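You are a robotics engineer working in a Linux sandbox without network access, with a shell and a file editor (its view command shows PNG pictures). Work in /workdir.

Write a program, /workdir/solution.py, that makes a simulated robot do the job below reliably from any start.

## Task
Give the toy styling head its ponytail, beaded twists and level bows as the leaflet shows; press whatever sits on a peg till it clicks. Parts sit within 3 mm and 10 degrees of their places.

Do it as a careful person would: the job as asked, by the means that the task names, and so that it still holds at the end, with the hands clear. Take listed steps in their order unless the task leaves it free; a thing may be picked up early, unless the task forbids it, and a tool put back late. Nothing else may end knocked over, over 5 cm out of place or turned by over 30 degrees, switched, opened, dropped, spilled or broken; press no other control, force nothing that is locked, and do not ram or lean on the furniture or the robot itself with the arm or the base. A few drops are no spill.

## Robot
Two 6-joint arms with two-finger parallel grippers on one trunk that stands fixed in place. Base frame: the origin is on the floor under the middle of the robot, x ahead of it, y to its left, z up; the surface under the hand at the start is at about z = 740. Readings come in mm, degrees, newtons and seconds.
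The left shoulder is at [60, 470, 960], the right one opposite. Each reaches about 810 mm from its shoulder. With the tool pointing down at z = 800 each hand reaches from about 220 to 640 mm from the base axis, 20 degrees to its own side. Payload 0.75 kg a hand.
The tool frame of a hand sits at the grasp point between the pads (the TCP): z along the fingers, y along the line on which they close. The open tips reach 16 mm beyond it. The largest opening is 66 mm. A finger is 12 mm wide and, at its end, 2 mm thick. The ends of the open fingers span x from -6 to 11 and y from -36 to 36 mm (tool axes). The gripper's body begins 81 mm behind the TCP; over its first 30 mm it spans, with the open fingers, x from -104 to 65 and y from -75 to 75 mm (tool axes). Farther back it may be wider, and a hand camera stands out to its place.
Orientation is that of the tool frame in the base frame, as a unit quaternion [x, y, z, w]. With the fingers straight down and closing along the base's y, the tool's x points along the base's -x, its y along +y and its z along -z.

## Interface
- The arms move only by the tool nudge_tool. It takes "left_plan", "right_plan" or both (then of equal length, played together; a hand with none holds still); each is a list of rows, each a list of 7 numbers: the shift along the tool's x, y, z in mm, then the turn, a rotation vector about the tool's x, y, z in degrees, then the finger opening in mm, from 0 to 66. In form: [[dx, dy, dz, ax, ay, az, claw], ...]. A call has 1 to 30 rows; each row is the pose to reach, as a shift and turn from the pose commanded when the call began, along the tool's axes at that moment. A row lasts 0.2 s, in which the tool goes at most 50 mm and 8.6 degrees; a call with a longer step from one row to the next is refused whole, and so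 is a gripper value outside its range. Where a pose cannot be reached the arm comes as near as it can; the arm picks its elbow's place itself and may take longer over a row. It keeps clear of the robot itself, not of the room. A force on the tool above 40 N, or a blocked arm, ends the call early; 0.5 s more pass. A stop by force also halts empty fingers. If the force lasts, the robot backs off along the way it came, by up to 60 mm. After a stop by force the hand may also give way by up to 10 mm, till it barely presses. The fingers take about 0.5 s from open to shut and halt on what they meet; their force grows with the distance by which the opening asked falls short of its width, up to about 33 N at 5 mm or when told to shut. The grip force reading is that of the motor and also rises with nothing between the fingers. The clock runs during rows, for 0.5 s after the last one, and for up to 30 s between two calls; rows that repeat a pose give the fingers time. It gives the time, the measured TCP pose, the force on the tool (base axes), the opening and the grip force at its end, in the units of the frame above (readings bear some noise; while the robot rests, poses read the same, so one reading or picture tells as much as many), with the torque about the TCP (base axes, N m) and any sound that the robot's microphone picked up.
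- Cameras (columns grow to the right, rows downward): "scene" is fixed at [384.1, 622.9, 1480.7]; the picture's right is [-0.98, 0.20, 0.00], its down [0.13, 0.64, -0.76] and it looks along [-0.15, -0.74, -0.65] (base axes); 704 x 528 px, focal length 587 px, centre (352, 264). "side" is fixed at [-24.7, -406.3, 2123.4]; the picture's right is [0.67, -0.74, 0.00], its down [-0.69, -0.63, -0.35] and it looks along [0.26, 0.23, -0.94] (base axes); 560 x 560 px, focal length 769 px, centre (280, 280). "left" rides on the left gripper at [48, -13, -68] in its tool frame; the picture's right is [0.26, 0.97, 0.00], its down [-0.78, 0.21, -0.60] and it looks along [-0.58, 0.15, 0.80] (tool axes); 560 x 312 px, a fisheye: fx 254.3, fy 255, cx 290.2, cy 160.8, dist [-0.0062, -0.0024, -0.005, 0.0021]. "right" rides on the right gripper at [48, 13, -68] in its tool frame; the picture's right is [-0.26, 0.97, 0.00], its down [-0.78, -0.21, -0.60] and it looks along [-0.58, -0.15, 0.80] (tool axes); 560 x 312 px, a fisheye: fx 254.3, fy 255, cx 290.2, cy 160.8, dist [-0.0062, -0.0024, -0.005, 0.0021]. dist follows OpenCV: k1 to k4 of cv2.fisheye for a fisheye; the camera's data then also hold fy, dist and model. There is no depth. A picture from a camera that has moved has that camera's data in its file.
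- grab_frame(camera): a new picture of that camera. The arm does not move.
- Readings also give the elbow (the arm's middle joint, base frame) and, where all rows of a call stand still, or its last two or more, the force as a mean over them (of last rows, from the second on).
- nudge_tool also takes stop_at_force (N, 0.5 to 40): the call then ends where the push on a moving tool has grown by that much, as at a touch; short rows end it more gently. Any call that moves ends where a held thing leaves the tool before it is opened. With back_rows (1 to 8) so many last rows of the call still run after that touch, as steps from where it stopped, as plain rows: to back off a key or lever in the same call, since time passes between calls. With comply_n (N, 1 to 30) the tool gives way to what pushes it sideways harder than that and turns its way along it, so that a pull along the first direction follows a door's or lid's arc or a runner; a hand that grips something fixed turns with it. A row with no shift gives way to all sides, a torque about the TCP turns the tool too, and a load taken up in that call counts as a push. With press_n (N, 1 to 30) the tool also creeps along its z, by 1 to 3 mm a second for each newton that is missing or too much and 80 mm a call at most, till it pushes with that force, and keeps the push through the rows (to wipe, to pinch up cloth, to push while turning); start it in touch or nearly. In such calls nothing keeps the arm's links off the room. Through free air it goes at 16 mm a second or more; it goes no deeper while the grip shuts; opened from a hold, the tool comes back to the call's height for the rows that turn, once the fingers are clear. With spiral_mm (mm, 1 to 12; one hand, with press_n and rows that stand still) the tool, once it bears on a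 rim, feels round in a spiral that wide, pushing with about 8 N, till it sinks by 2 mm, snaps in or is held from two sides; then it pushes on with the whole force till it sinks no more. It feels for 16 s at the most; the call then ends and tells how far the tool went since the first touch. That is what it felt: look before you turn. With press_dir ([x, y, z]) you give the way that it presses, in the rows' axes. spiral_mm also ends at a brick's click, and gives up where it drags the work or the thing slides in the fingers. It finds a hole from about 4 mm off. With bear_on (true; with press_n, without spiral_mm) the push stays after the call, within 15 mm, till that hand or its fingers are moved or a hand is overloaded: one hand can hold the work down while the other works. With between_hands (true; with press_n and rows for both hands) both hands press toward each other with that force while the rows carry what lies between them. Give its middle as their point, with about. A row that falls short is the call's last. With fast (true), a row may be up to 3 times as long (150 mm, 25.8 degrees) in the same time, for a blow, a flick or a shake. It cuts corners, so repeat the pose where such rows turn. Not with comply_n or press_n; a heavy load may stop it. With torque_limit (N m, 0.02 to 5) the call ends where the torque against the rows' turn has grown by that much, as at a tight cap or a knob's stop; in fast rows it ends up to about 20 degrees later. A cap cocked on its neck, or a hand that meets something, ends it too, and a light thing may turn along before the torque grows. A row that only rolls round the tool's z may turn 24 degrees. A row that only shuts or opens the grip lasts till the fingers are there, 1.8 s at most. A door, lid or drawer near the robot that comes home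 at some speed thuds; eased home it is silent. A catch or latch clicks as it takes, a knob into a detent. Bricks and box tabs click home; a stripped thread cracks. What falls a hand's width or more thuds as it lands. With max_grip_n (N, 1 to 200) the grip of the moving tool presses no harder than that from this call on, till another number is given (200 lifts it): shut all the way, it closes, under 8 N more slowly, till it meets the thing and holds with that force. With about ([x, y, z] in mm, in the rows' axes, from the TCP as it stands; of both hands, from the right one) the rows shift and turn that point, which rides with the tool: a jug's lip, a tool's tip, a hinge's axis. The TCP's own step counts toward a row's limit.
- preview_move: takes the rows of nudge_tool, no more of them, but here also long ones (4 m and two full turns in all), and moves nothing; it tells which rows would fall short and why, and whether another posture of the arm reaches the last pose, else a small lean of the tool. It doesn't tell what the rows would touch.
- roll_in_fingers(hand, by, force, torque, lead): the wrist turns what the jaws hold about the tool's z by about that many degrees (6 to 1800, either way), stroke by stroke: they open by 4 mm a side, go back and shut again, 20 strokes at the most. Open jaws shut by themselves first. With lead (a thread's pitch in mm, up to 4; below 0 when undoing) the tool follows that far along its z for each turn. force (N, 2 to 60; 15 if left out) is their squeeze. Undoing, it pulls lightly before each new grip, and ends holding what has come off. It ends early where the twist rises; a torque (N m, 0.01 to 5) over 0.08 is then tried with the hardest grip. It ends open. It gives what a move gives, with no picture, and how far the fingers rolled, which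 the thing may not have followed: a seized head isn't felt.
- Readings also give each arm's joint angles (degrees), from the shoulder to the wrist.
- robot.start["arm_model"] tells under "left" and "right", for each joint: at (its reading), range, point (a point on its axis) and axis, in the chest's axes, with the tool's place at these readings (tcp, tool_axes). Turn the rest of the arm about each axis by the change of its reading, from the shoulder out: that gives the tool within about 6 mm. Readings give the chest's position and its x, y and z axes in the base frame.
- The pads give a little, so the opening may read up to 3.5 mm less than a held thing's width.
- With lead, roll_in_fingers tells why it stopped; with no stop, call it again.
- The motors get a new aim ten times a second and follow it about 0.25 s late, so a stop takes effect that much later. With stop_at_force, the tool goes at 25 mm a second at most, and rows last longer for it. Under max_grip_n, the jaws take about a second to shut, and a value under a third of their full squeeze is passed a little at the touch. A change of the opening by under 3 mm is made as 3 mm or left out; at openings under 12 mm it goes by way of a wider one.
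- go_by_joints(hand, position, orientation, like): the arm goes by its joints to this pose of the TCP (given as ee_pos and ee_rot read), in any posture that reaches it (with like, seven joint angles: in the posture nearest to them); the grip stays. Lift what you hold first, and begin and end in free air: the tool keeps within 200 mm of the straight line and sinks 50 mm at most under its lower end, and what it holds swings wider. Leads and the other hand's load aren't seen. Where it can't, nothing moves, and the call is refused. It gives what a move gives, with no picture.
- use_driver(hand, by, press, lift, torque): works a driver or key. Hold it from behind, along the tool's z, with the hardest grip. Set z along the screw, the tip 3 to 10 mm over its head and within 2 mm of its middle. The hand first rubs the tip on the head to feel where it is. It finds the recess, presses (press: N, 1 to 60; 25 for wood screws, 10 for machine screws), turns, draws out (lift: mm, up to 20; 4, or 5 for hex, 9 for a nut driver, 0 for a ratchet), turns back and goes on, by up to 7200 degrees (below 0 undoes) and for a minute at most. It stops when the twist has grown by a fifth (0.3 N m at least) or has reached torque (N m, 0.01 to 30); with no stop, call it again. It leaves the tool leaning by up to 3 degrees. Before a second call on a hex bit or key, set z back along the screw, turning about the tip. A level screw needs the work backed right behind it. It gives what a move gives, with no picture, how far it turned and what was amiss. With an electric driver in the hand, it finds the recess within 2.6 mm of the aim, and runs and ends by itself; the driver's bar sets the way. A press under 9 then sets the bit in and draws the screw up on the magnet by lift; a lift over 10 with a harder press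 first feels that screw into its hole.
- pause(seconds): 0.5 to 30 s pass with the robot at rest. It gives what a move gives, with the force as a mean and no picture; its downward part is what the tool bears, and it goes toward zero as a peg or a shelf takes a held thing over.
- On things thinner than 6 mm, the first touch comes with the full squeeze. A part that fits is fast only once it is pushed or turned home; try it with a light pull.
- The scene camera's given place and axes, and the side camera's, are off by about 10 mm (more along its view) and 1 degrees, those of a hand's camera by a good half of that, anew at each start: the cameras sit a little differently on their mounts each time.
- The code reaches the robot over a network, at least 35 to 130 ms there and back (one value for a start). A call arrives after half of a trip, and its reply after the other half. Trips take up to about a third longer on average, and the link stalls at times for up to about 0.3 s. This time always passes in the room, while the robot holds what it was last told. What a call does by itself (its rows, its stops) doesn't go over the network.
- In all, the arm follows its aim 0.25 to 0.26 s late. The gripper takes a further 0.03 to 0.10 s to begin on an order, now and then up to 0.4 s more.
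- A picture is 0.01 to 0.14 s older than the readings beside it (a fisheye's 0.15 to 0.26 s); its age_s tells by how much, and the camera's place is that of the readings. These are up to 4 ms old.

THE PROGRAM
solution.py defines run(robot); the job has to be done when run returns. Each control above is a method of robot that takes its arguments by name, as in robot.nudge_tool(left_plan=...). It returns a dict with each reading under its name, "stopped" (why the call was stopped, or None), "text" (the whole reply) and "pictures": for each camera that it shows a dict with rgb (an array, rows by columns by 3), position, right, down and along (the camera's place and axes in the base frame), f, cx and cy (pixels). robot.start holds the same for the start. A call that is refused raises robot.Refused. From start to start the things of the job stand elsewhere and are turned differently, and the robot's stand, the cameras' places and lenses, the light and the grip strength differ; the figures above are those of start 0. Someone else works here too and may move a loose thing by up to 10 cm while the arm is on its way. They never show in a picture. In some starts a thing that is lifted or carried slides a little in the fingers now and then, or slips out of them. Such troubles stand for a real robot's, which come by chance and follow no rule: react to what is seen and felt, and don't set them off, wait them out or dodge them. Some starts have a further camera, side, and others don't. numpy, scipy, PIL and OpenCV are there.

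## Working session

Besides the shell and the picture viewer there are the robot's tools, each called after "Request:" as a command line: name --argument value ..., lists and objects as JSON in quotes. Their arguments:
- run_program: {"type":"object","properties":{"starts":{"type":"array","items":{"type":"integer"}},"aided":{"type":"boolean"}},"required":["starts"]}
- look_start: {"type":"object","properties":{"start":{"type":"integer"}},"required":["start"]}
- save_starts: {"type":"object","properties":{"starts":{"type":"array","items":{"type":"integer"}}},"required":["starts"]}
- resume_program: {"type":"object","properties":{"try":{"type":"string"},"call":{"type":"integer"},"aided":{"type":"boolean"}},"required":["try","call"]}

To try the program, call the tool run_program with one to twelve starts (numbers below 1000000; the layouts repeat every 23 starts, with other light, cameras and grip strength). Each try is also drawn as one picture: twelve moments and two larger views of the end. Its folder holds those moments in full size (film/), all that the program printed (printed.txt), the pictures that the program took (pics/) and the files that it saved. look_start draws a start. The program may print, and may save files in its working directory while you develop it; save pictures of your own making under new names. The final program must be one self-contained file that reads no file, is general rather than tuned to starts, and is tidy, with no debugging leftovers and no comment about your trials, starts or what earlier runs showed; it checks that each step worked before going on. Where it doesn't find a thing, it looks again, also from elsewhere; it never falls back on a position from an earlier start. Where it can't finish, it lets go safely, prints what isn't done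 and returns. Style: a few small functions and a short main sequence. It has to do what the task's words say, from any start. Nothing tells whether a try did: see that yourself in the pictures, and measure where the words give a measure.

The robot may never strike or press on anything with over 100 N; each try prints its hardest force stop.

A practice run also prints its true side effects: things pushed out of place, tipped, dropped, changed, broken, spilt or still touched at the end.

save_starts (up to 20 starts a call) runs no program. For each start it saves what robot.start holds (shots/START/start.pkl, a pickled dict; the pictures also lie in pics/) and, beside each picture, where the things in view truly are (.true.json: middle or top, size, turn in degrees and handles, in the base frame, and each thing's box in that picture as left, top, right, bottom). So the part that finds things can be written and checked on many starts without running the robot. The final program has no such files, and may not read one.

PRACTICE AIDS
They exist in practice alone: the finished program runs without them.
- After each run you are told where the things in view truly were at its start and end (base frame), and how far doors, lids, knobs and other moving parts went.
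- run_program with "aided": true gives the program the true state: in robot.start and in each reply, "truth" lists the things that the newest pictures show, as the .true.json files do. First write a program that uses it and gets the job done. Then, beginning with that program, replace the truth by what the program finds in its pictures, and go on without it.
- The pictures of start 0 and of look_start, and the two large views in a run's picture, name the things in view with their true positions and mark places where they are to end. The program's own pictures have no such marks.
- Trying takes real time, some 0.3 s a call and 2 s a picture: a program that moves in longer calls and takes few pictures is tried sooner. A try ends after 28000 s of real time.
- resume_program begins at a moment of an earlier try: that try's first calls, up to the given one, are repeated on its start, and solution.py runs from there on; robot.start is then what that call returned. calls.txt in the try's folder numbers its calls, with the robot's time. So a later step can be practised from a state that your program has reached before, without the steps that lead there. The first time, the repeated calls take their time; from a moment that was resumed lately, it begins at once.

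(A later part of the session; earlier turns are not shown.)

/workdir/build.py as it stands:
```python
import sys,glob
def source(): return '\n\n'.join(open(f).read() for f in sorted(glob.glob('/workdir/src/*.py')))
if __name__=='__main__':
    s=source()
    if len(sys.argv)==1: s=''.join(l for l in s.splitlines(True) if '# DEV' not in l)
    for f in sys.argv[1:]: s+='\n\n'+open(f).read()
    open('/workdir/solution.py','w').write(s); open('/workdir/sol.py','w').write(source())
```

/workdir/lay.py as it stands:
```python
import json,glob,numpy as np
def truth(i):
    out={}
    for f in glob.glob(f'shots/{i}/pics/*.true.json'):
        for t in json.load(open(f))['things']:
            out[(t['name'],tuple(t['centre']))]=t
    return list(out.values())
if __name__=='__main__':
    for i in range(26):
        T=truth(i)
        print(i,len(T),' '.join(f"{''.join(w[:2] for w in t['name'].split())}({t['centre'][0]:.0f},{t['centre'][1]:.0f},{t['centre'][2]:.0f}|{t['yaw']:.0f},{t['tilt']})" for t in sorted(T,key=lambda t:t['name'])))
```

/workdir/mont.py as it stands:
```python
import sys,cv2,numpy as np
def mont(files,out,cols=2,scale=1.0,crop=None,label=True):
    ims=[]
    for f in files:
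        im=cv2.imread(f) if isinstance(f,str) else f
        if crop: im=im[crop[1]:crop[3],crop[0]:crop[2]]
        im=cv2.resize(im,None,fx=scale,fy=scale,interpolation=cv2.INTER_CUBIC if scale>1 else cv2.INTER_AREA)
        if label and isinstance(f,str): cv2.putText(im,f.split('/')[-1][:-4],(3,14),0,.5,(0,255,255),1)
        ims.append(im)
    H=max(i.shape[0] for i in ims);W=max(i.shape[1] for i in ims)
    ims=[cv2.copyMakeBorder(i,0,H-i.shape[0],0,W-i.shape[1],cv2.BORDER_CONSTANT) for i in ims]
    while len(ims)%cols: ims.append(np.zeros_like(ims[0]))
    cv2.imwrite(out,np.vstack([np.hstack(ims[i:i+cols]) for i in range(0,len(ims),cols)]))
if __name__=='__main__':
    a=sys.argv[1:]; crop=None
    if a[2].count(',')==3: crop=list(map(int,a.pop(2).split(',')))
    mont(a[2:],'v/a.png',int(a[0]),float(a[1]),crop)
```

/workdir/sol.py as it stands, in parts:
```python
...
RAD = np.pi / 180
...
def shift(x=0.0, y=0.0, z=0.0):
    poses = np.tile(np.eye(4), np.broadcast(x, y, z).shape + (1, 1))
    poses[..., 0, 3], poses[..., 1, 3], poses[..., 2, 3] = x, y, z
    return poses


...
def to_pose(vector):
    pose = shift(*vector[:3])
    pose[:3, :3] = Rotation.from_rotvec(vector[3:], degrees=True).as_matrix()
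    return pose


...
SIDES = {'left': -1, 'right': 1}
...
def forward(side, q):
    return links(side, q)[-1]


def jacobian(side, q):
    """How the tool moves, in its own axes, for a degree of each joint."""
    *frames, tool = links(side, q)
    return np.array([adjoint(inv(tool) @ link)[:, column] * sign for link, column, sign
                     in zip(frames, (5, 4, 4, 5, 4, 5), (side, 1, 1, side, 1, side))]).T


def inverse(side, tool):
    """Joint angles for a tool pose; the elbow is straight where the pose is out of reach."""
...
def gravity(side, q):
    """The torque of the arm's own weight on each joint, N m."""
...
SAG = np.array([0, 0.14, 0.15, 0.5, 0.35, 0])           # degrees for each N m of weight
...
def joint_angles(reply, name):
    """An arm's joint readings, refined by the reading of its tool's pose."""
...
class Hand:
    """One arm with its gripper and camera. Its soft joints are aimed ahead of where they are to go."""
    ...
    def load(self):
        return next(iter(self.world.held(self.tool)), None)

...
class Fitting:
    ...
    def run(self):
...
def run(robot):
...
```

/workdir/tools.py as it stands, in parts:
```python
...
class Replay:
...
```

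View /workdir/v/a.png

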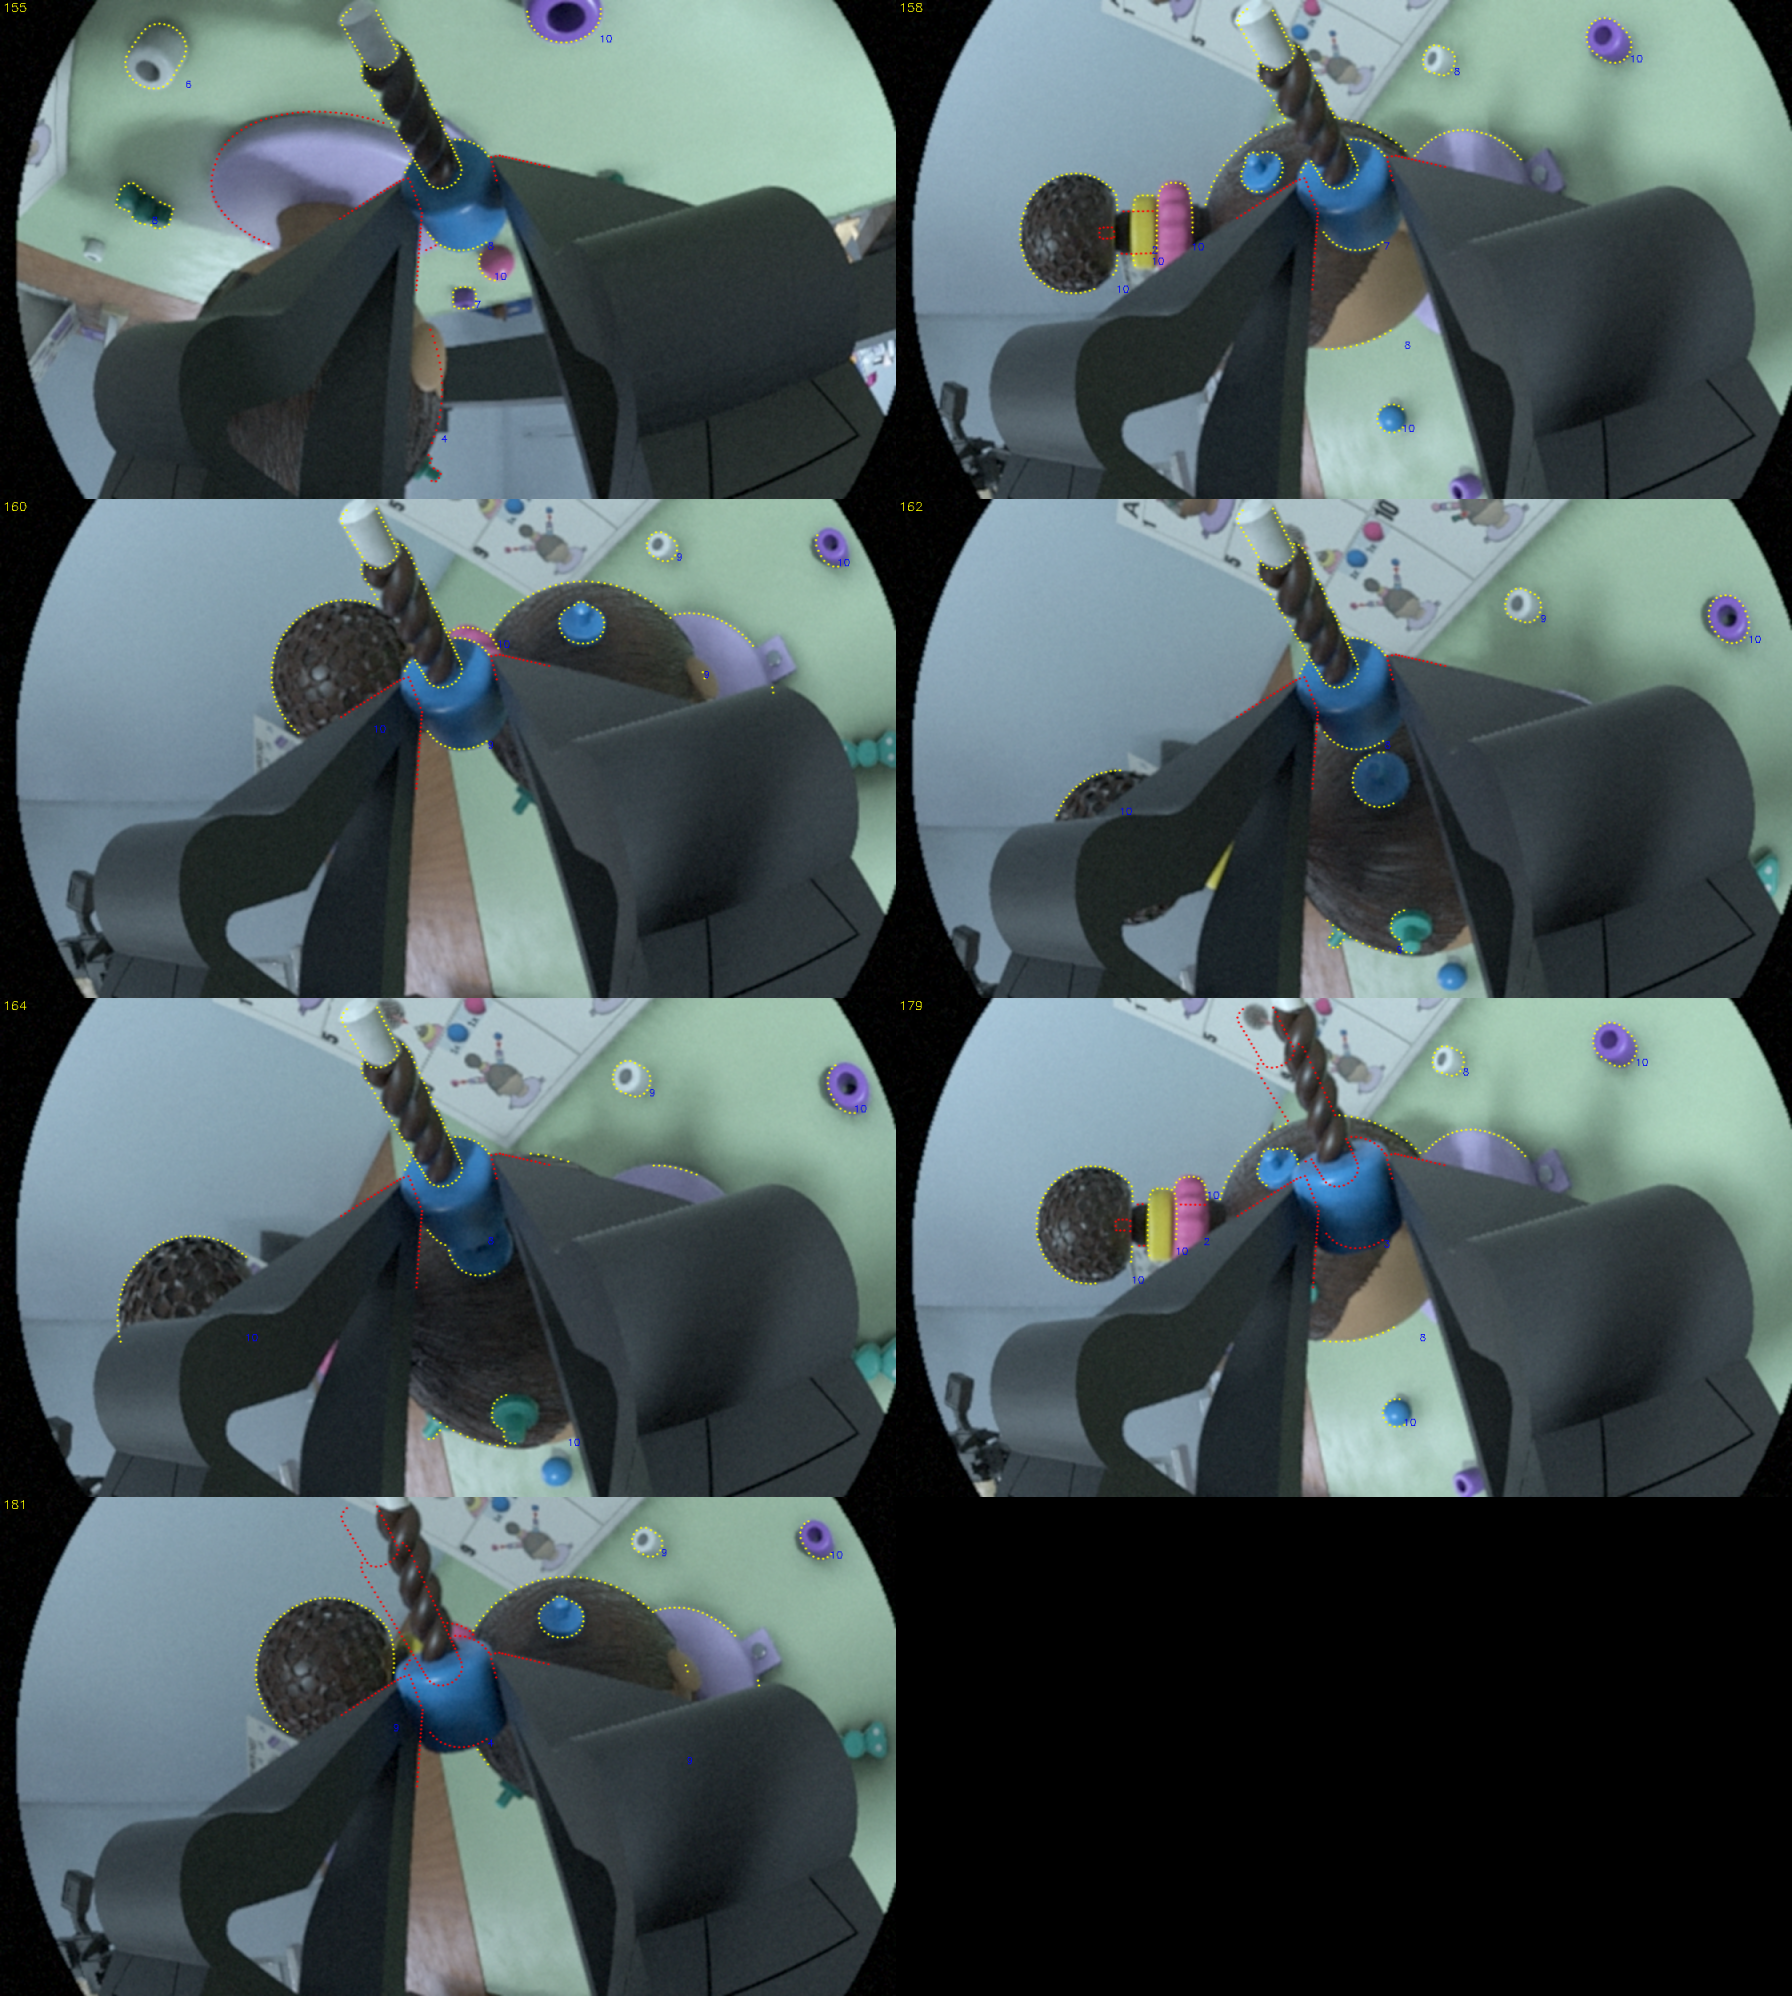

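```bash
cd /workdir && cat t7.py t10.py && sed -n 1,75p runs/012_start21/printed.txt | cut -c1-160
```

```text
from tools import *
import io,contextlib
exec(open(sys.argv[1]).read()); _s=Hand.send; L=[]
def send(s,aims,*a,**k):
    a0,q0=s.aim,s.q; rep=_s(s,aims,*a,**k); L.append((r.n,s.name,s.aim-a0,s.q-q0,s.aim-s.q+SAG*gravity(s.side,s.q),rep['t'],s.q)); return rep
Hand.send=send
r=Replay(sys.argv[2])
try:
    with contextlib.redirect_stdout(io.StringIO()): run(r)
except End: pass
f=lambda v:' '.join(f'{x:6.2f}' for x in v)
for n,h,da,dq,e,t,q in L:
    if int(sys.argv[3])<=n<=int(sys.argv[4]): print(n,h[0],'da',f(da),'| dq',f(dq),'| lag',f(e),f'{t:.1f}')
from tools import *
# regress reported wrench against joint lag, aims rebuilt from the logged rows
D=[]
for run in sys.argv[1:]:
    r=Replay(run); aim={}
    for name,kw,rep in r.log[1:]:
        if name=='go_by_joints':
            T=shift(*kw['position']); T[:3,:3]=Rotation.from_quat(kw['orientation']).as_matrix(); aim[kw['hand']]=T
        if name=='nudge_tool':
            h=[k for k in kw if k.endswith('_plan')][0][:-5]
            if rep['stopped'] or 'press_n' in kw: aim.pop(h,None)
            if h not in aim: continue
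            aim[h]=aim[h]@to_pose(kw[h+'_plan'][-1][:6]); s=SIDES[h]; q=joint_angles(rep,h); T=forward(s,q); J=jacobian(s,q)
            tau=J[:3].T@(T[:3,:3].T@rep[h+'_contact_force'])/1000/RAD+J[3:].T@(T[:3,:3].T@rep[h+'_ft_torque'])
            D.append((inverse(s,aim[h])-q,tau,gravity(s,q)))
lag,tau,g=np.moveaxis(np.array(D),1,0)
im=np.full((600,1500,3),255,np.uint8)
for j in range(6):
    A=np.c_[-tau[:,j],g[:,j],np.ones(len(g))]; c=np.linalg.lstsq(A,lag[:,j],rcond=None)[0]; print(j,c.round(3),'res',(lag[:,j]-A@c).std().round(3),'tau range',tau[:,j].min().round(2),tau[:,j].max().round(2))
    x=-tau[:,j]; y=lag[:,j]+SAG[j]*g[:,j]; sx,sy=abs(x).max(),abs(y).max()
    for a,b in zip(x,y): cv2.circle(im,(int(j%3*500+250+a/sx*230),int(j//3*300+150-b/sy*140)),2,(0,0,0),-1)
    cv2.putText(im,f'q{j} x {sx:.1f}Nm y {sy:.1f}deg',(j%3*500+5,j//3*300+15),0,.5,(0,0,255)); cv2.drawMarker(im,(j%3*500+250,j//3*300+150),(0,0,255),0,280)
cv2.imwrite('v/a.png',im)
stem right 1.0 tilt 90  call 11
   approach 0.69 1.06 [ 0.1  0.3 -0.8  0.2 -0.   0. ]
   approach 0.65 1.09 [ 0.1  1.6 -1.7 -0.1 -0.  -0. ]
   at [-0.8 -0.7 -0.   0.3 -0.2 -0.3] [0.9 0.3 0.4 0.4 0.3 0.4]
   gap 18.6 19.4
   held 0.9 [-0.7 -0.2 -1.2 -0.1  1.2 -0.8] [0.7 0.2 0.4 0.5 1.1 1. ]
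   spin cost 0.7
   lined [-0.9  0.2 10.6  0.2 -0.1 -0.1] [0.6 0.4 0.7] F [ 0. -4.  3.] fit 0.57 1.0
   lower [-1.1 -1.   3.6  0.1 -0.1  0. ] [0.6 0.4 0.7] F [-11.  17.   8.] fit 0.57 1.0
   remedy [-1.2 -1.   3.2  0.1 -0.2  0. ] [0.6 0.5 0.7] F [-3.  6. 10.] fit 0.57 1.0
   press 10 [-1.  -1.   3.   0.2 -0.3 -0. ] [0.6 0.5 0.7] F [-2.  4. 14.] fit 0.57 1.0
# 35 nudge None heard: snap
   press 17 [-1.7 -1.2  1.8 -0.1 -0.3  0. ] [0.6 0.5 0.7] F [-1. -4. 18.] fit 0.57 1.0
   left 0.61 0.8 [-0.   0.1 -0.  -0.3 -0.3  0. ]
scrunchie right 0.6 tilt 36  call 39
   approach 1.0 1.0 [-0.4  1.1  0.1  0.  -0.  -0. ]
   approach 1.0 1.0 [-0.4  1.1  0.1  0.  -0.  -0. ]
   at [-0.6 -1.   0.  -0.2  0.1  0.1] [0.3 0.2 0.6 0.3 0.3 0.2]
   gap 42.8 45.0
   held 1.0 [-0.1 -0.2 -0.1 -0.2  0.5 -0.2] [0.3 0.2 0.8 0.9 1.6 1. ]
   spin cost 0.4
   lined [ 0.4 -0.3 45.9  0.2 -0.1  0.1] [0.6 0.8 0.8] F [-3. -1.  4.] fit 0.94 None
   lower [-0.7 -0.5 33.9  0.1 -0.1  0.1] [0.5 0.7 0.8] F [-3. -0.  5.] fit 0.94 None
   lower [-0.4  0.4 21.8  0.1 -0.2 -0.2] [0.5 0.6 0.8] F [-2. -1.  5.] fit 0.94 None
   lower [-0.1 -0.  11.2  0.1 -0.4 -0.3] [0.5 0.6 0.8] F [ 1. -1.  6.] fit 0.94 None
   lower [-0.3 -0.2  1.5  0.1 -0.3 -0.4] [0.5 0.6 0.9] F [ 1. -0.  9.] fit 0.94 None
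   press 3 [-0.1 -0.2  1.4  0.3 -0.3 -0.2] [0.6 0.6 0.9] F [13.  2.  4.] fit 0.94 None
   left 0.9 0.91 [ 0.1  0.1  0.  -0.2  0.1  0. ]
ring left 0.9 tilt 20  call 63
   approach 1.0 1.0 [-0.3  0.1  0.   0.  -0.  -0. ]
   approach 1.0 1.0 [-0.3  0.1  0.   0.  -0.   0. ]
   at [ 0.6 -0.5 -0.6 -0.2 -0.1 -0.1] [0.2 0.2 0.4 0.2 0.2 0.2]
   gap 31.6 33.3
   held 1.0 [ 0.2  0.1 -0.3  0.1 -0.1  0. ] [0.3 0.3 0.9 1.6 1.2 1. ]
   spin cost 0.3
   lined [ 0.1  0.  31.3 -0.1 -0.1  0.1] [0.5 0.8 0.8] F [-1.  2.  5.] fit 1.0 None
   lower [-0.3 -0.3 20.  -0.2  0.   0. ] [0.5 0.7 0.9] F [0. 2. 5.] fit 1.0 None
   lower [ 0.1 -0.2  7.6 -0.3 -0.   0. ] [0.5 0.6 0.9] F [-0.  4.  4.] fit 1.0 None
   lower [-0.4  0.7  2.6  0.2  0.1  0.1] [0.5 0.6 0.9] F [0. 3. 9.] fit 1.0 None
   press 3 [-0.4  0.7  2.6  0.2  0.1  0.1] [0.5 0.6 0.9] F [ 1. -6.  4.] fit 1.0 None
   left 1.0 1.0 [ 0.3  0.7  0.1 -0.3 -0.1 -0. ]
puff left 0.3 tilt 28  call 88
   approach 0.99 1.0 [ 0.2 -0.   0.   0.  -0.  -0. ]
   approach 0.99 1.0 [ 0.2 -0.   0.   0.  -0.  -0. ]
   at [-0.3  0.1 -0.3 -0.3  0.1 -0. ] [0.2 0.2 0.5 0.3 0.2 0.2]
   gap 50.5 54
   held 0.98 [-0.4  0.   0.1  0.   0.3  0.1] [0.5 0.4 0.7 1.  1.3 1. ]
   spin cost 0.2
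   lined [ 1.2 -0.2  8.7  0.2 -0.2  0. ] [0.6 0.6 0.7] F [ -2. -13.  -2.] fit 1.0 None
   lower [-0.  -1.   1.7 -0.   0.5  0.1] [0.7 0.6 0.7] F [ 1. -7. 10.] fit 1.0 None
   press 10 [ 0.1 -0.9  1.7 -0.1  0.6  0.2] [0.7 0.6 0.7] F [ 2.  4. 11.] fit 1.0 None
# 108 nudge None heard: snap
   press 17 [ 0.2 -0.6  0.7 -0.   0.6  0. ] [0.7 0.6 0.7] F [-1. -5. 20.] fit 1.0 None
   left 0.98 0.46 [ 0.  -0.   0.   0.4  0.1  0. ]
pink twist left 1.5 tilt 50  call 112
   approach 0.78 1.29 [ 0.   0.  -0.   0.1  0.1 -0. ]
   approach 0.7 1.34 [ 0.  -0.1  0.1  0.1  0.1 -0. ]
   at [-0.9  1.1 -0.8 -0.4  0.1 -0.1] [0.3 0.2 0.4 0.2 0.2 0.2]
   gap 19.5 20.4
   held 0.68 [ 0.1 -0.1 -0.5  0.2  0.3  0.2] [0.4 0.2 0.8 0.3 0.6 1. ]
   spin cost 1.4
   lined [-0.7 -0.5 11.5 -0.2 -0.   0.1] [0.4 0.3 0.7] F [  8. -11.   7.] fit 0.51 0.72
   lower [-1.6  0.5  8.4 -0.1 -0.2  0. ] [0.4 0.3 0.7] F [ 13. -17.  15.] fit 0.51 0.72
   remedy [-1.6  0.4  8.4 -0.1 -0.3  0. ] [0.4 0.3 0.7] F [ 4. -2.  8.] fit 0.51 0.72
# 134 nudge  it sank and bears again, or is held from two sides the left tool went since the first touch: [-0.7, -4.5, -3.9]
   remedy [-1.5  0.5  2.6 -0.  -0.5  0.2] [0.5 0.4 0.7] F [ 3. -5.  3.] fit 0.51 0.72
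   press 10 [-1.4  0.5  2.5 -0.  -0.5  0.2] [0.5 0.4 0.7] F [ 0. -4.  7.] fit 0.51 0.72
   press 17 [-1.4  0.8  2.4  0.1 -0.4  0.1] [0.5 0.4 0.7] F [-1.  3. 10.] fit 0.51 0.72
   press 24 [-1.5  0.9  2.3  0.  -0.1  0.1] [0.5 0.4 0.7] F [ 6. -6. 19.] fit 0.51 0.72
# 138 nudge None heard: snap
   press 30 [-1.3  0.6  1.  -0.2  0.7 -0.4] [0.5 0.4 0.7] F [ 9. -8. 23.] fit 0.51 0.72
   left 0.75 1.22 [-0.2 -0.1 -0.1 -0.2  0.1  0.1]
blue twist right 5.9 tilt 61  call 142
   approach 0.86 1.22 [-0.   0.6  0.2  0.   0.   0. ]
   approach 0.76 1.18 [-0.1  0.7  0.2 -0.   0.1  0. ]
```

```bash
cd /workdir && cat > t7.py <<'E'
from tools import *
import io,contextlib
# usage: t7.py run first last -> aim change, joint change, lag per send
_s=Hand.send; L=[]
def send(s,aims,*a,**k):
    a0,q0=s.aim,s.q; ok=_s(s,aims,*a,**k); rep=r.log[r.n][2]; T=forward(s.side,s.q); J=jacobian(s.side,s.q)
    tau=J[:3].T@(T[:3,:3].T@rep[s.name+'_contact_force'])/1000/RAD+J[3:].T@(T[:3,:3].T@rep[s.name+'_ft_torque'])
    L.append((r.n,s.name,s.aim-a0,s.q-q0,s.aim-s.q+SAG*gravity(s.side,s.q),tau)); return ok
Hand.send=send
r=Replay(sys.argv[1],int(sys.argv[3]))
try:
    with contextlib.redirect_stdout(io.StringIO()): run(r)
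except End: pass
f=lambda v:' '.join(f'{x:5.2f}' for x in np.clip(v,-9.99,9.99))
for n,h,da,dq,e,t in L:
    if int(sys.argv[2])<=n: print(n,h[0],'da',f(da),'| dq',f(dq),'| lag',f(e),'| tau',f(t))
E
python3 t7.py 12 161 176; python3 t7.py 12 252 266 ; python3 t10.py 12
```

```text
161 r da -7.96  7.21  1.16 -9.99 -3.50  9.99 | dq -7.94  5.56  0.42 -9.99 -3.60  9.99 | lag  0.47  0.58  0.96 -0.22  0.18  0.27 | tau  0.03 -1.51 -1.44 -0.12  0.57  0.11
163 r da  1.42  2.40 -3.11  0.89  1.13 -0.04 | dq  1.37  2.45 -2.52  1.29  0.39 -0.90 | lag  0.51  0.56  0.37 -0.62  0.92  1.14 | tau -1.16 -2.00  1.19  0.39  0.63  0.04
165 r da  0.45  1.11 -0.94  0.05  0.41 -0.07 | dq  0.49  1.23 -0.91 -0.22  0.71  0.59 | lag  0.48  0.45  0.34 -0.35  0.61  0.47 | tau -1.06 -1.98  1.39  0.45  0.60  0.06
166 r da  0.02 -1.83  0.83 -0.09  0.12  0.04 | dq -0.01 -0.33  0.00  0.09  0.11 -0.22 | lag  0.51 -1.05  1.16 -0.53  0.62  0.73 | tau  1.25  2.80 -0.95 -0.27 -1.13  0.06
167 r da  0.03  1.77  0.06 -0.14  0.08  0.14 | dq  0.12  0.24  0.03 -0.11  0.20  0.01 | lag  0.42  0.48  1.19 -0.57  0.50  0.86 | tau  0.08 -2.08 -1.28 -0.29  0.30 -0.06
168 r da  0.66  1.84 -2.57  1.08  0.50 -0.03 | dq  0.07  1.37 -1.41  0.54  0.70  0.32 | lag  1.01  0.96  0.03 -0.02  0.30  0.51 | tau -1.64 -3.60  2.52  0.64  1.33 -0.05
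169 r da -0.15 -0.08  0.85 -0.16 -1.44 -0.51 | dq -0.07 -0.01 -0.01 -0.10 -0.22  0.02 | lag  0.93  0.89  0.88 -0.09 -0.92 -0.02 | tau -0.61 -4.98 -1.01  0.04  1.67  0.12
171 r da  1.05 -0.06  0.38 -0.39 -1.36  0.00 | dq -0.14 -0.06 -0.14  0.20 -0.58 -0.63 | lag  1.19  1.17  1.05 -0.47 -0.94  0.63 | tau -0.42 -1.44 -0.72 -0.13  0.80 -0.06
172 r da  0.38  0.47 -0.03  0.04 -1.48 -0.63 | dq -0.26 -0.30  0.03  0.29 -1.12 -0.78 | lag  1.84  1.94  0.99 -0.72 -1.30  0.78 | tau -2.59 -4.86 -1.08  0.19  2.21  0.08
173 r da  0.28  0.24  0.15  0.17 -2.02 -0.78 | dq -0.43 -0.39  0.05  0.07 -1.57 -0.54 | lag  2.54  2.57  1.09 -0.63 -1.75  0.55 | tau -4.08 -6.94 -0.89  0.16  3.28 -0.07
174 r da  0.08  0.08  0.18  0.00 -2.35 -0.54 | dq -0.68 -0.36  0.05 -0.66 -2.43  0.15 | lag  3.30  3.01  1.22  0.03 -1.66 -0.13 | tau -3.67 -9.68 -3.21 -0.11  3.43  0.09
175 r da -3.30 -3.01 -1.22 -0.03  1.66  0.13 | dq -0.06 -0.14  0.14  0.11 -0.06 -0.32 | lag  0.06  0.13 -0.14 -0.11  0.06  0.32 | tau  0.53  3.35  3.84  0.56 -0.80 -0.10
176 r da -0.92 -6.67  7.24 -3.67  1.29  3.23 | dq -0.86 -6.67  6.08 -4.12  0.98  3.59 | lag -0.01  0.06  1.03  0.34  0.35 -0.05 | tau  0.98  3.25 -1.09 -0.24 -1.28  0.09
252 r da -9.33  4.38  1.00 -9.99 -4.15  6.72 | dq -9.39  2.91  0.38 -9.72 -4.10  6.50 | lag -0.11  0.65  0.53 -0.54 -0.48  0.39 | tau -0.47 -1.83 -0.84 -0.00  0.94  0.07
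254 r da  0.98  2.72 -3.73  1.50  1.23 -1.04 | dq  0.82  2.45 -2.53  0.51  0.51 -0.60 | lag  0.04  0.95 -0.67  0.46  0.24 -0.06 | tau -1.78 -2.14  1.04  0.62  1.32 -0.05
256 r da  0.42  1.35 -1.63  0.59  0.30 -0.32 | dq  0.40  1.54 -1.89  1.01  0.61 -0.47 | lag  0.07  0.78 -0.40  0.05 -0.06  0.08 | tau -1.46 -1.65  1.03  0.62  1.06  0.02
257 r da  0.04 -1.68  0.00 -0.57 -0.47  0.42 | dq -0.02 -0.04 -0.02 -0.21 -0.11  0.29 | lag  0.12 -0.86 -0.38 -0.32 -0.43  0.21 | tau  0.03  4.10  2.50  0.77 -0.85  0.01
258 r da  0.05 -0.03  0.01  0.50 -0.05 -0.38 | dq  0.02 -0.16  0.03  0.01 -0.19  0.00 | lag  0.15 -0.73 -0.40  0.18 -0.28 -0.18 | tau  0.02  4.55  2.53  0.83 -1.05  0.04
259 r da  0.56  3.41 -2.04  0.64  0.60 -0.56 | dq  0.37  1.41 -1.87  1.20  0.82 -0.63 | lag  0.34  1.29 -0.57 -0.38 -0.50 -0.11 | tau -2.23 -3.51  1.97  1.17  2.51 -0.00
260 r da  0.27 -0.20  0.90 -0.03 -0.69  0.11 | dq -0.01  0.05 -0.01 -0.11 -0.01 -0.10 | lag  0.62  1.04  0.34 -0.30 -1.18  0.10 | tau  0.21 -3.27 -1.32 -0.23  1.09  0.07
262 r da  0.81  0.06 -0.05 -0.62 -1.42  0.00 | dq -0.02  0.03 -0.09  0.02 -0.09 -0.09 | lag  0.83  1.31  0.53 -0.45 -1.54  0.09 | tau -1.27 -1.61  2.10  1.19  2.38  0.03
263 r da  0.50  0.54  0.00 -0.23 -1.07 -0.09 | dq -0.06 -0.11  0.00  0.08 -0.41 -0.31 | lag  1.39  1.96  0.53 -0.75 -2.20  0.31 | tau -3.08 -5.32  2.04  1.34  4.26 -0.00
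264 r da  0.47  0.41  0.10 -0.08 -1.39 -0.30 | dq -0.10 -0.28  0.03  0.42 -0.81 -0.52 | lag  1.96  2.65  0.60 -1.25 -2.78  0.52 | tau -1.40 -7.92  1.88  1.17  5.00 -0.02
265 r da -1.94 -1.61  0.13  1.71  2.46 -0.62 | dq  0.02 -0.24  0.24  0.27 -0.11 -0.10 | lag  0.00  1.27  0.50  0.19 -0.20  0.00 | tau -0.06 -1.02  1.06  0.58  0.72  0.09
266 r da  0.00 -1.27 -0.50 -0.19  0.20  0.00 | dq  0.02 -0.01 -0.07  0.23  0.02 -0.21 | lag -0.02  0.01  0.07 -0.23 -0.02  0.21 | tau -0.77  4.28  3.73  1.34 -0.41 -0.01
0 [ 0.05  0.   -1.01] res 3.317 tau range -7.13 9.81
1 [ 0.28 -0.41  2.22] res 1.289 tau range -12.08 4.82
2 [ 0.16 -0.27  1.32] res 2.427 tau range -8.21 4.71
3 [ 0.61 -3.04 -0.54] res 1.852 tau range -1.65 3.44
4 [-0.02  1.34 -0.28] res 1.813 tau range -5.69 5.86
5 [  6.8  -17.94   0.04] res 1.927 tau range -0.35 0.19
```

View /workdir/v/a.png

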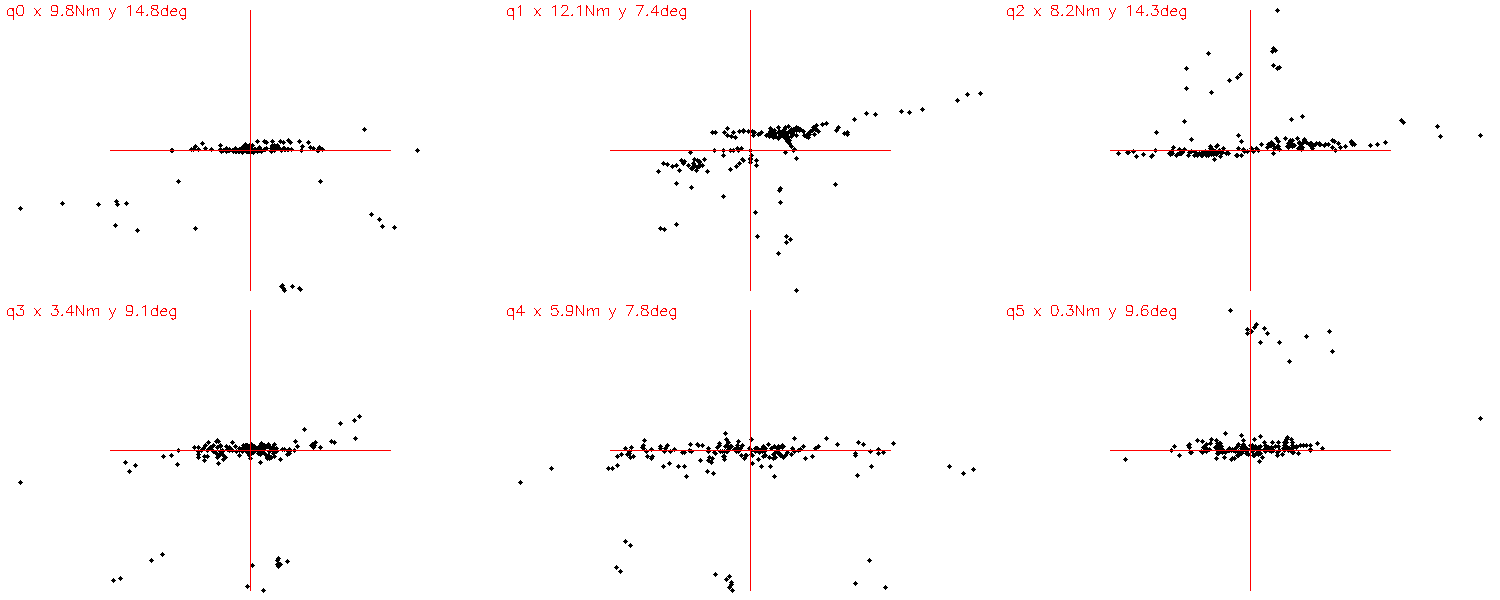

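```bash
cd /workdir && python3 t7.py 12 182 190; python3 t7.py 12 199 208;  python3 t7.py 12 220 225; python3 - <<'E'
import pickle,numpy as np
L=pickle.load(open('runs/012_start21/log.pkl','rb'))
for i in (167,168,187,188): print(i,np.round(L[i][1].get('right_plan',0),2).tolist(),L[i][2]['text'][-420:] if i==168 else '')
E
```

```text
182 r da -7.70  6.83 -0.08 -9.99 -3.47  9.99 | dq -7.79  5.59  0.11 -9.99 -3.20  9.99 | lag  0.13  0.70 -0.54  0.23 -0.37 -0.30 | tau -0.72 -1.03  1.73  0.36  0.65 -0.05
184 r da  1.13  2.49 -2.30  1.16  1.30 -0.92 | dq  1.28  2.52 -2.45  1.50  1.10 -1.30 | lag -0.02  0.70 -0.39 -0.10 -0.18  0.07 | tau -1.33 -1.35  1.79  0.43  0.88 -0.06
186 r da  0.33  1.21 -1.27  0.41 -0.39  0.43 | dq  0.19  1.07 -1.07  0.00 -0.50  0.68 | lag  0.12  0.86 -0.59  0.30 -0.07 -0.19 | tau  0.06 -1.57  1.56  0.44  0.65  0.09
187 r da  0.01  0.09 -0.16  0.15  0.51 -0.54 | dq  0.01  0.23 -0.30 -0.08  0.19 -0.17 | lag  0.12  0.72 -0.45  0.54  0.25 -0.56 | tau -1.49 -1.61  1.39  0.46  0.61  0.05
188 r da  0.68  1.86 -1.78  0.77  0.51 -0.33 | dq -0.09  1.70 -1.83  0.70  0.60 -0.50 | lag  0.89  0.90 -0.40  0.61  0.16 -0.39 | tau -2.09 -1.52  1.72  0.49  0.82 -0.04
189 r da -0.27  0.14  1.18 -0.76 -1.20  0.39 | dq -0.30  0.17  0.11  0.30 -0.59 -0.50 | lag  0.93  0.87  0.67 -0.45 -0.44  0.50 | tau -1.29 -1.99 -1.75 -0.26  1.02 -0.05
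200 r da -7.53  6.76  1.26 -9.99 -3.62  9.99 | dq -7.60  5.25  0.44 -9.99 -3.70  9.99 | lag  0.06  0.99  0.40 -0.21 -0.10  0.60 | tau  0.29 -2.09 -2.25 -0.35  0.61  0.07
202 r da  0.98  2.53 -3.32  1.03  0.99  0.06 | dq  0.96  2.62 -2.46  1.04  0.62  0.04 | lag  0.09  0.94 -0.46 -0.22  0.27  0.62 | tau -0.68 -1.20  1.86  0.50  0.32  0.05
204 r da  0.44  1.22 -1.14  0.05  0.41 -0.03 | dq  0.40  1.17 -1.00 -0.10  0.48  0.40 | lag  0.13  1.01 -0.60 -0.08  0.20  0.20 | tau -1.26 -1.28  1.71  0.54  0.50  0.07
205 r da  0.65  1.76 -1.68  0.76  0.47 -0.69 | dq -0.04  1.92 -2.00  0.47  0.59 -0.31 | lag  0.81  0.87 -0.28  0.21  0.07 -0.18 | tau -2.48 -1.73  1.39  0.44  1.06 -0.06
206 r da -0.20  0.32  0.84 -0.34 -1.07  0.19 | dq -0.25  0.22  0.10 -0.40 -0.29  0.39 | lag  0.86  0.97  0.45  0.27 -0.70 -0.38 | tau -0.96 -2.30 -2.27 -0.22  0.97  0.11
207 r da  0.26 -1.84 -0.99  0.42  1.10 -0.21 | dq  0.22 -0.13 -0.13  0.80  0.31 -0.89 | lag  0.90 -0.74 -0.40 -0.10  0.09  0.29 | tau -0.33  4.34  2.76  0.45 -1.07 -0.09
208 r da -0.29  1.93  0.96 -0.02 -1.08 -0.29 | dq -0.17  0.19 -0.07  0.71 -0.42 -0.69 | lag  0.77  1.00  0.63 -0.84 -0.58  0.70 | tau -1.45 -2.83 -1.49 -0.16  1.25 -0.01
221 r da  1.04  2.36 -3.27  1.03  0.97  0.03 | dq  0.97  2.42 -2.45  0.89  0.41 -0.02 | lag -0.02  0.72 -0.22 -0.37  0.05  0.69 | tau -0.90 -1.20  1.95  0.40  0.40 -0.06
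223 r da  0.37  1.09 -1.02  0.04  0.28 -0.12 | dq  0.33  1.04 -1.05  0.53  0.19 -0.17 | lag  0.02  0.78 -0.19 -0.85  0.14  0.75 | tau -1.61 -0.88  2.07  0.47  0.53 -0.06
224 r da  0.66  1.84 -1.67  0.86  0.51 -0.09 | dq -0.10  1.69 -1.75  0.48  0.42 -0.03 | lag  0.79  0.95 -0.11 -0.47  0.22  0.69 | tau -1.71 -1.80  1.40  0.37  0.78 -0.06
225 r da -0.21  0.14  0.67  0.28 -1.31 -0.69 | dq -0.25  0.11  0.01 -0.39 -0.52  0.20 | lag  0.83  0.98  0.54  0.19 -0.56 -0.20 | tau -0.72 -3.18 -2.70 -0.34  1.07  0.09
167 [[-4.25, 7.56, 2.65, -0.71, -0.25, -0.43, 0.0], [-8.46, 15.18, 5.19, -1.42, -0.49, -0.86, 0.0], [-8.46, 15.18, 5.19, -1.42, -0.49, -0.86, 0.0]] 
168 [[-0.65, -2.93, 1.57, 0.22, 0.16, 0.44, 0.0], [-1.31, -5.85, 3.1, 0.43, 0.33, 0.88, 0.0], [-4.41, -5.67, 4.97, 0.46, 0.32, 0.92, 0.0], [-7.51, -5.48, 6.83, 0.48, 0.31, 0.97, 0.0], [-7.51, -5.48, 6.83, 0.48, 0.31, 0.97, 0.0]] 1, 0.39, -0.389]
right_contact_force: [-8.9, -17.5, 8.5]
right_ft_torque: [-0.07, 0.17, 0.21]
right_finger_gap: 19.8
right_grip_force: 27.6
right_joint angles: [63.2, 33.0, 0.0, 100.2, -117.7, 32.8, 13.6]
right_elbow: [156.0, -279.9, 1178.9]
right joints allow a turn about the tool's z of: [160.0, -190.0]
chest position: [-0.2, -0.1, 959.9]
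chest axes: [[1.0, 0.0, 0.0002], [0.0, 1.0, 0.0002], [-0.0002, -0.0002, 1.0]]
187 [[1.63, -0.68, 0.46, 0.1, 0.53, -0.38, 0.0], [1.63, -0.68, 0.46, 0.1, 0.53, -0.38, 0.0]] 
188 [[-3.36, 0.14, 1.87, 0.05, -0.04, 0.02, 0.0], [-6.43, 0.26, 3.79, 0.02, -0.0, 0.03, 0.0], [-9.5, 0.38, 5.7, -0.01, 0.03, 0.03, 0.0], [-9.5, 0.38, 5.7, -0.01, 0.03, 0.03, 0.0]] 
```

```bash
cd /workdir && ls runs/012_start21/film | head -20; python3 - <<'E'
import cv2,glob
from mont import mont
F=sorted(glob.glob('runs/012_start21/film/*'))
ims=[cv2.imread('start0/pics/000_scene.png'),cv2.imread('start0/pics/000_side.png'),cv2.imread(F[6]),cv2.imread(F[-1])]
ims=[cv2.resize(i,(880,660)) for i in ims]
mont(ims,'v/a.png',2,1)
E
grep -h "meet the robot" -r runs/*/printed.txt | cut -c1-260 | head -5
```

```text
00_0s.png
01_23s.png
02_51s.png
03_77s.png
04_100s.png
05_125s.png
06_170s.png
07_217s.png
08_271s.png
09_338s.png
10_423s.png
11_495s.png
# 288 nudge None right hand out of reach, approached as far as the arm can: row 1 (row 1: the arm would meet the robot's body; short by 24.0 mm and 3.0 degrees)
# 290 nudge None right hand out of reach, approached as far as the arm can: row 1 (row 1: the arm would meet the robot's body; short by 15.0 mm and 1.0 degrees)
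# 292 nudge None right hand out of reach, approached as far as the arm can: row 2 (row 2: the arm would meet the robot's body; short by 9.0 mm and 0.0 degrees) the right forearm leant on something, up to 15 N
# 294 nudge None right hand out of reach, approached as far as the arm can: row 1 (row 1: the arm would meet the robot's body; short by 14.0 mm and 1.0 degrees)
# 297 nudge None right hand out of reach, approached as far as the arm can: row 3 (row 3: the arm would meet the robot's body; short by 9.0 mm and 1.0 degrees) the right forearm leant on something, up to 16 N
```

View /workdir/v/a.png

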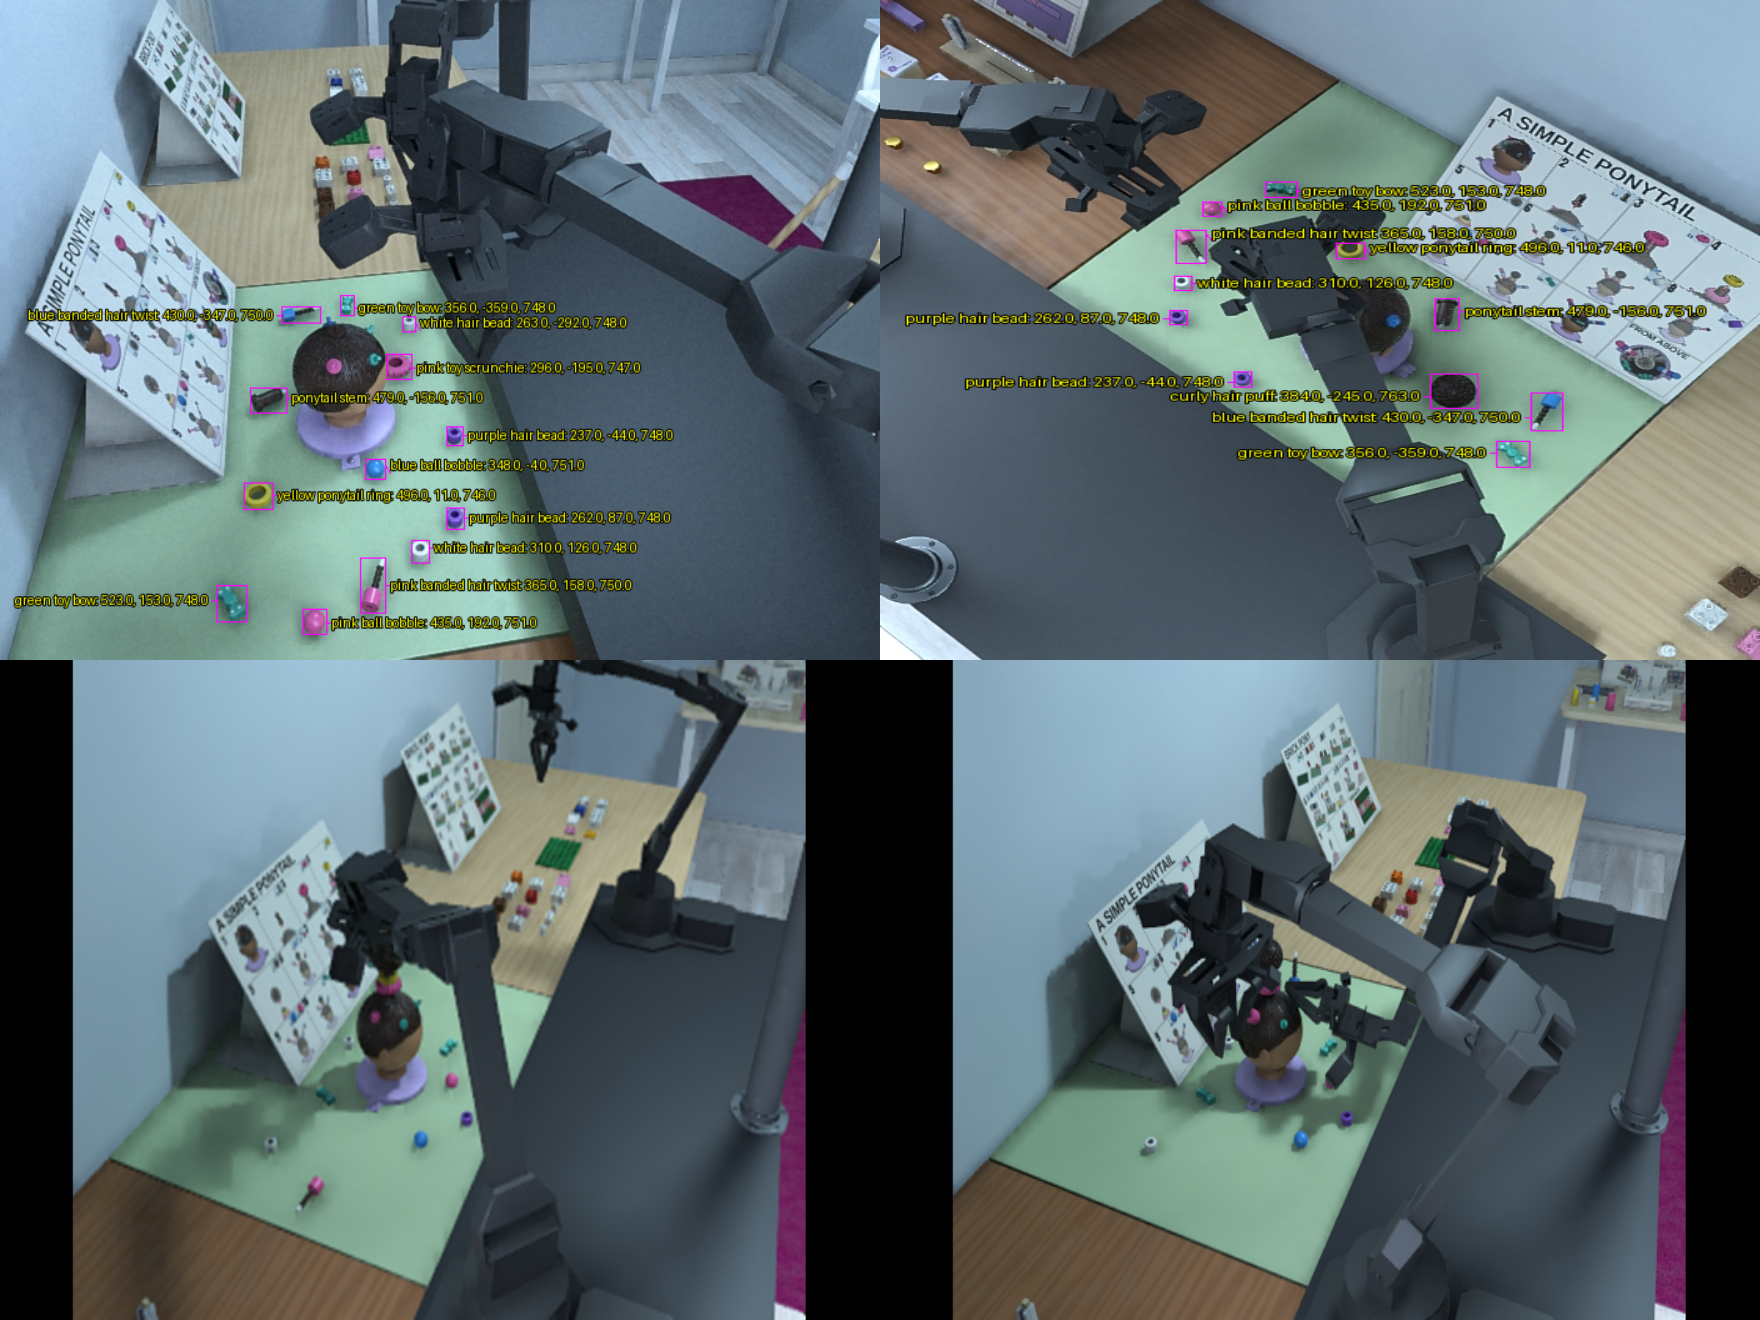

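```bash
cd /workdir && cat > t10.py <<'E'
from tools import *
# reported wrench against joint lag, aims rebuilt from the logged rows; differences between successive calls with little motion
D=[]
for run in sys.argv[1:]:
    r=Replay(run); aim={}; prev={}
    for i,(name,kw,rep) in enumerate(r.log):
        if 'refused' in rep or i==0: continue
        if name=='go_by_joints':
            T=shift(*kw['position']); T[:3,:3]=Rotation.from_quat(kw['orientation']).as_matrix(); aim[kw['hand']]=T; prev.pop(kw['hand'],None)
        if name=='nudge_tool':
            h=[k for k in kw if k.endswith('_plan')][0][:-5]; s=SIDES[h]; q=joint_angles(rep,h); T=forward(s,q); J=jacobian(s,q)
            if rep['stopped'] or 'press_n' in kw or 'out of reach' in rep['text'] or 'leant' in rep['text']: aim[h]=T; prev.pop(h,None); continue
            if h not in aim: continue
            aim[h]=aim[h]@to_pose(kw[h+'_plan'][-1][:6])
            tau=J[:3].T@(T[:3,:3].T@rep[h+'_contact_force'])/1000/RAD+J[3:].T@(T[:3,:3].T@rep[h+'_ft_torque'])
            lag=inverse(s,aim[h])-q
            if h in prev and abs(q-prev[h][0]).max()<3: D.append((lag-prev[h][1],tau-prev[h][2]))
            prev[h]=q,lag,tau
lag,tau=np.moveaxis(np.array(D),1,0)
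im=np.full((600,1500,3),255,np.uint8)
for j in range(6):
    x=lag[:,j]; y=-tau[:,j]; k=x@y/(x@x); print(j,'Nm/deg',k.round(2),'give',(1/k).round(2),'res',(y-k*x).std().round(2),'n',len(x))
    sx,sy=abs(x).max(),abs(y).max()
    for a,b in zip(x,y): cv2.circle(im,(int(j%3*500+250+a/sx*230),int(j//3*300+150-b/sy*140)),2,(0,0,0),-1)
    cv2.putText(im,f'q{j} x {sx:.1f}deg y {sy:.1f}Nm',(j%3*500+5,j//3*300+15),0,.5,(0,0,255)); cv2.drawMarker(im,(j%3*500+250,j//3*300+150),(0,0,255),0,280)
cv2.imwrite('v/a.png',im)
E
ls runs; python3 t10.py 12 11 10
```

```text
003_start2
004_start0
005_start0
006_start23
007_start1
008_start1
009_start0
009_start10
009_start11
009_start12
009_start2
009_start3
009_start4
009_start5
009_start6
009_start7
009_start8
009_start9
010_start9
011_start9
012_start21
0 Nm/deg 0.93 give 1.08 res 2.35 n 245
1 Nm/deg 3.61 give 0.28 res 1.4 n 245
2 Nm/deg 3.01 give 0.33 res 1.75 n 245
3 Nm/deg 0.79 give 1.27 res 0.56 n 245
4 Nm/deg 1.34 give 0.75 res 2.72 n 245
5 Nm/deg 0.05 give 18.33 res 0.07 n 245
```

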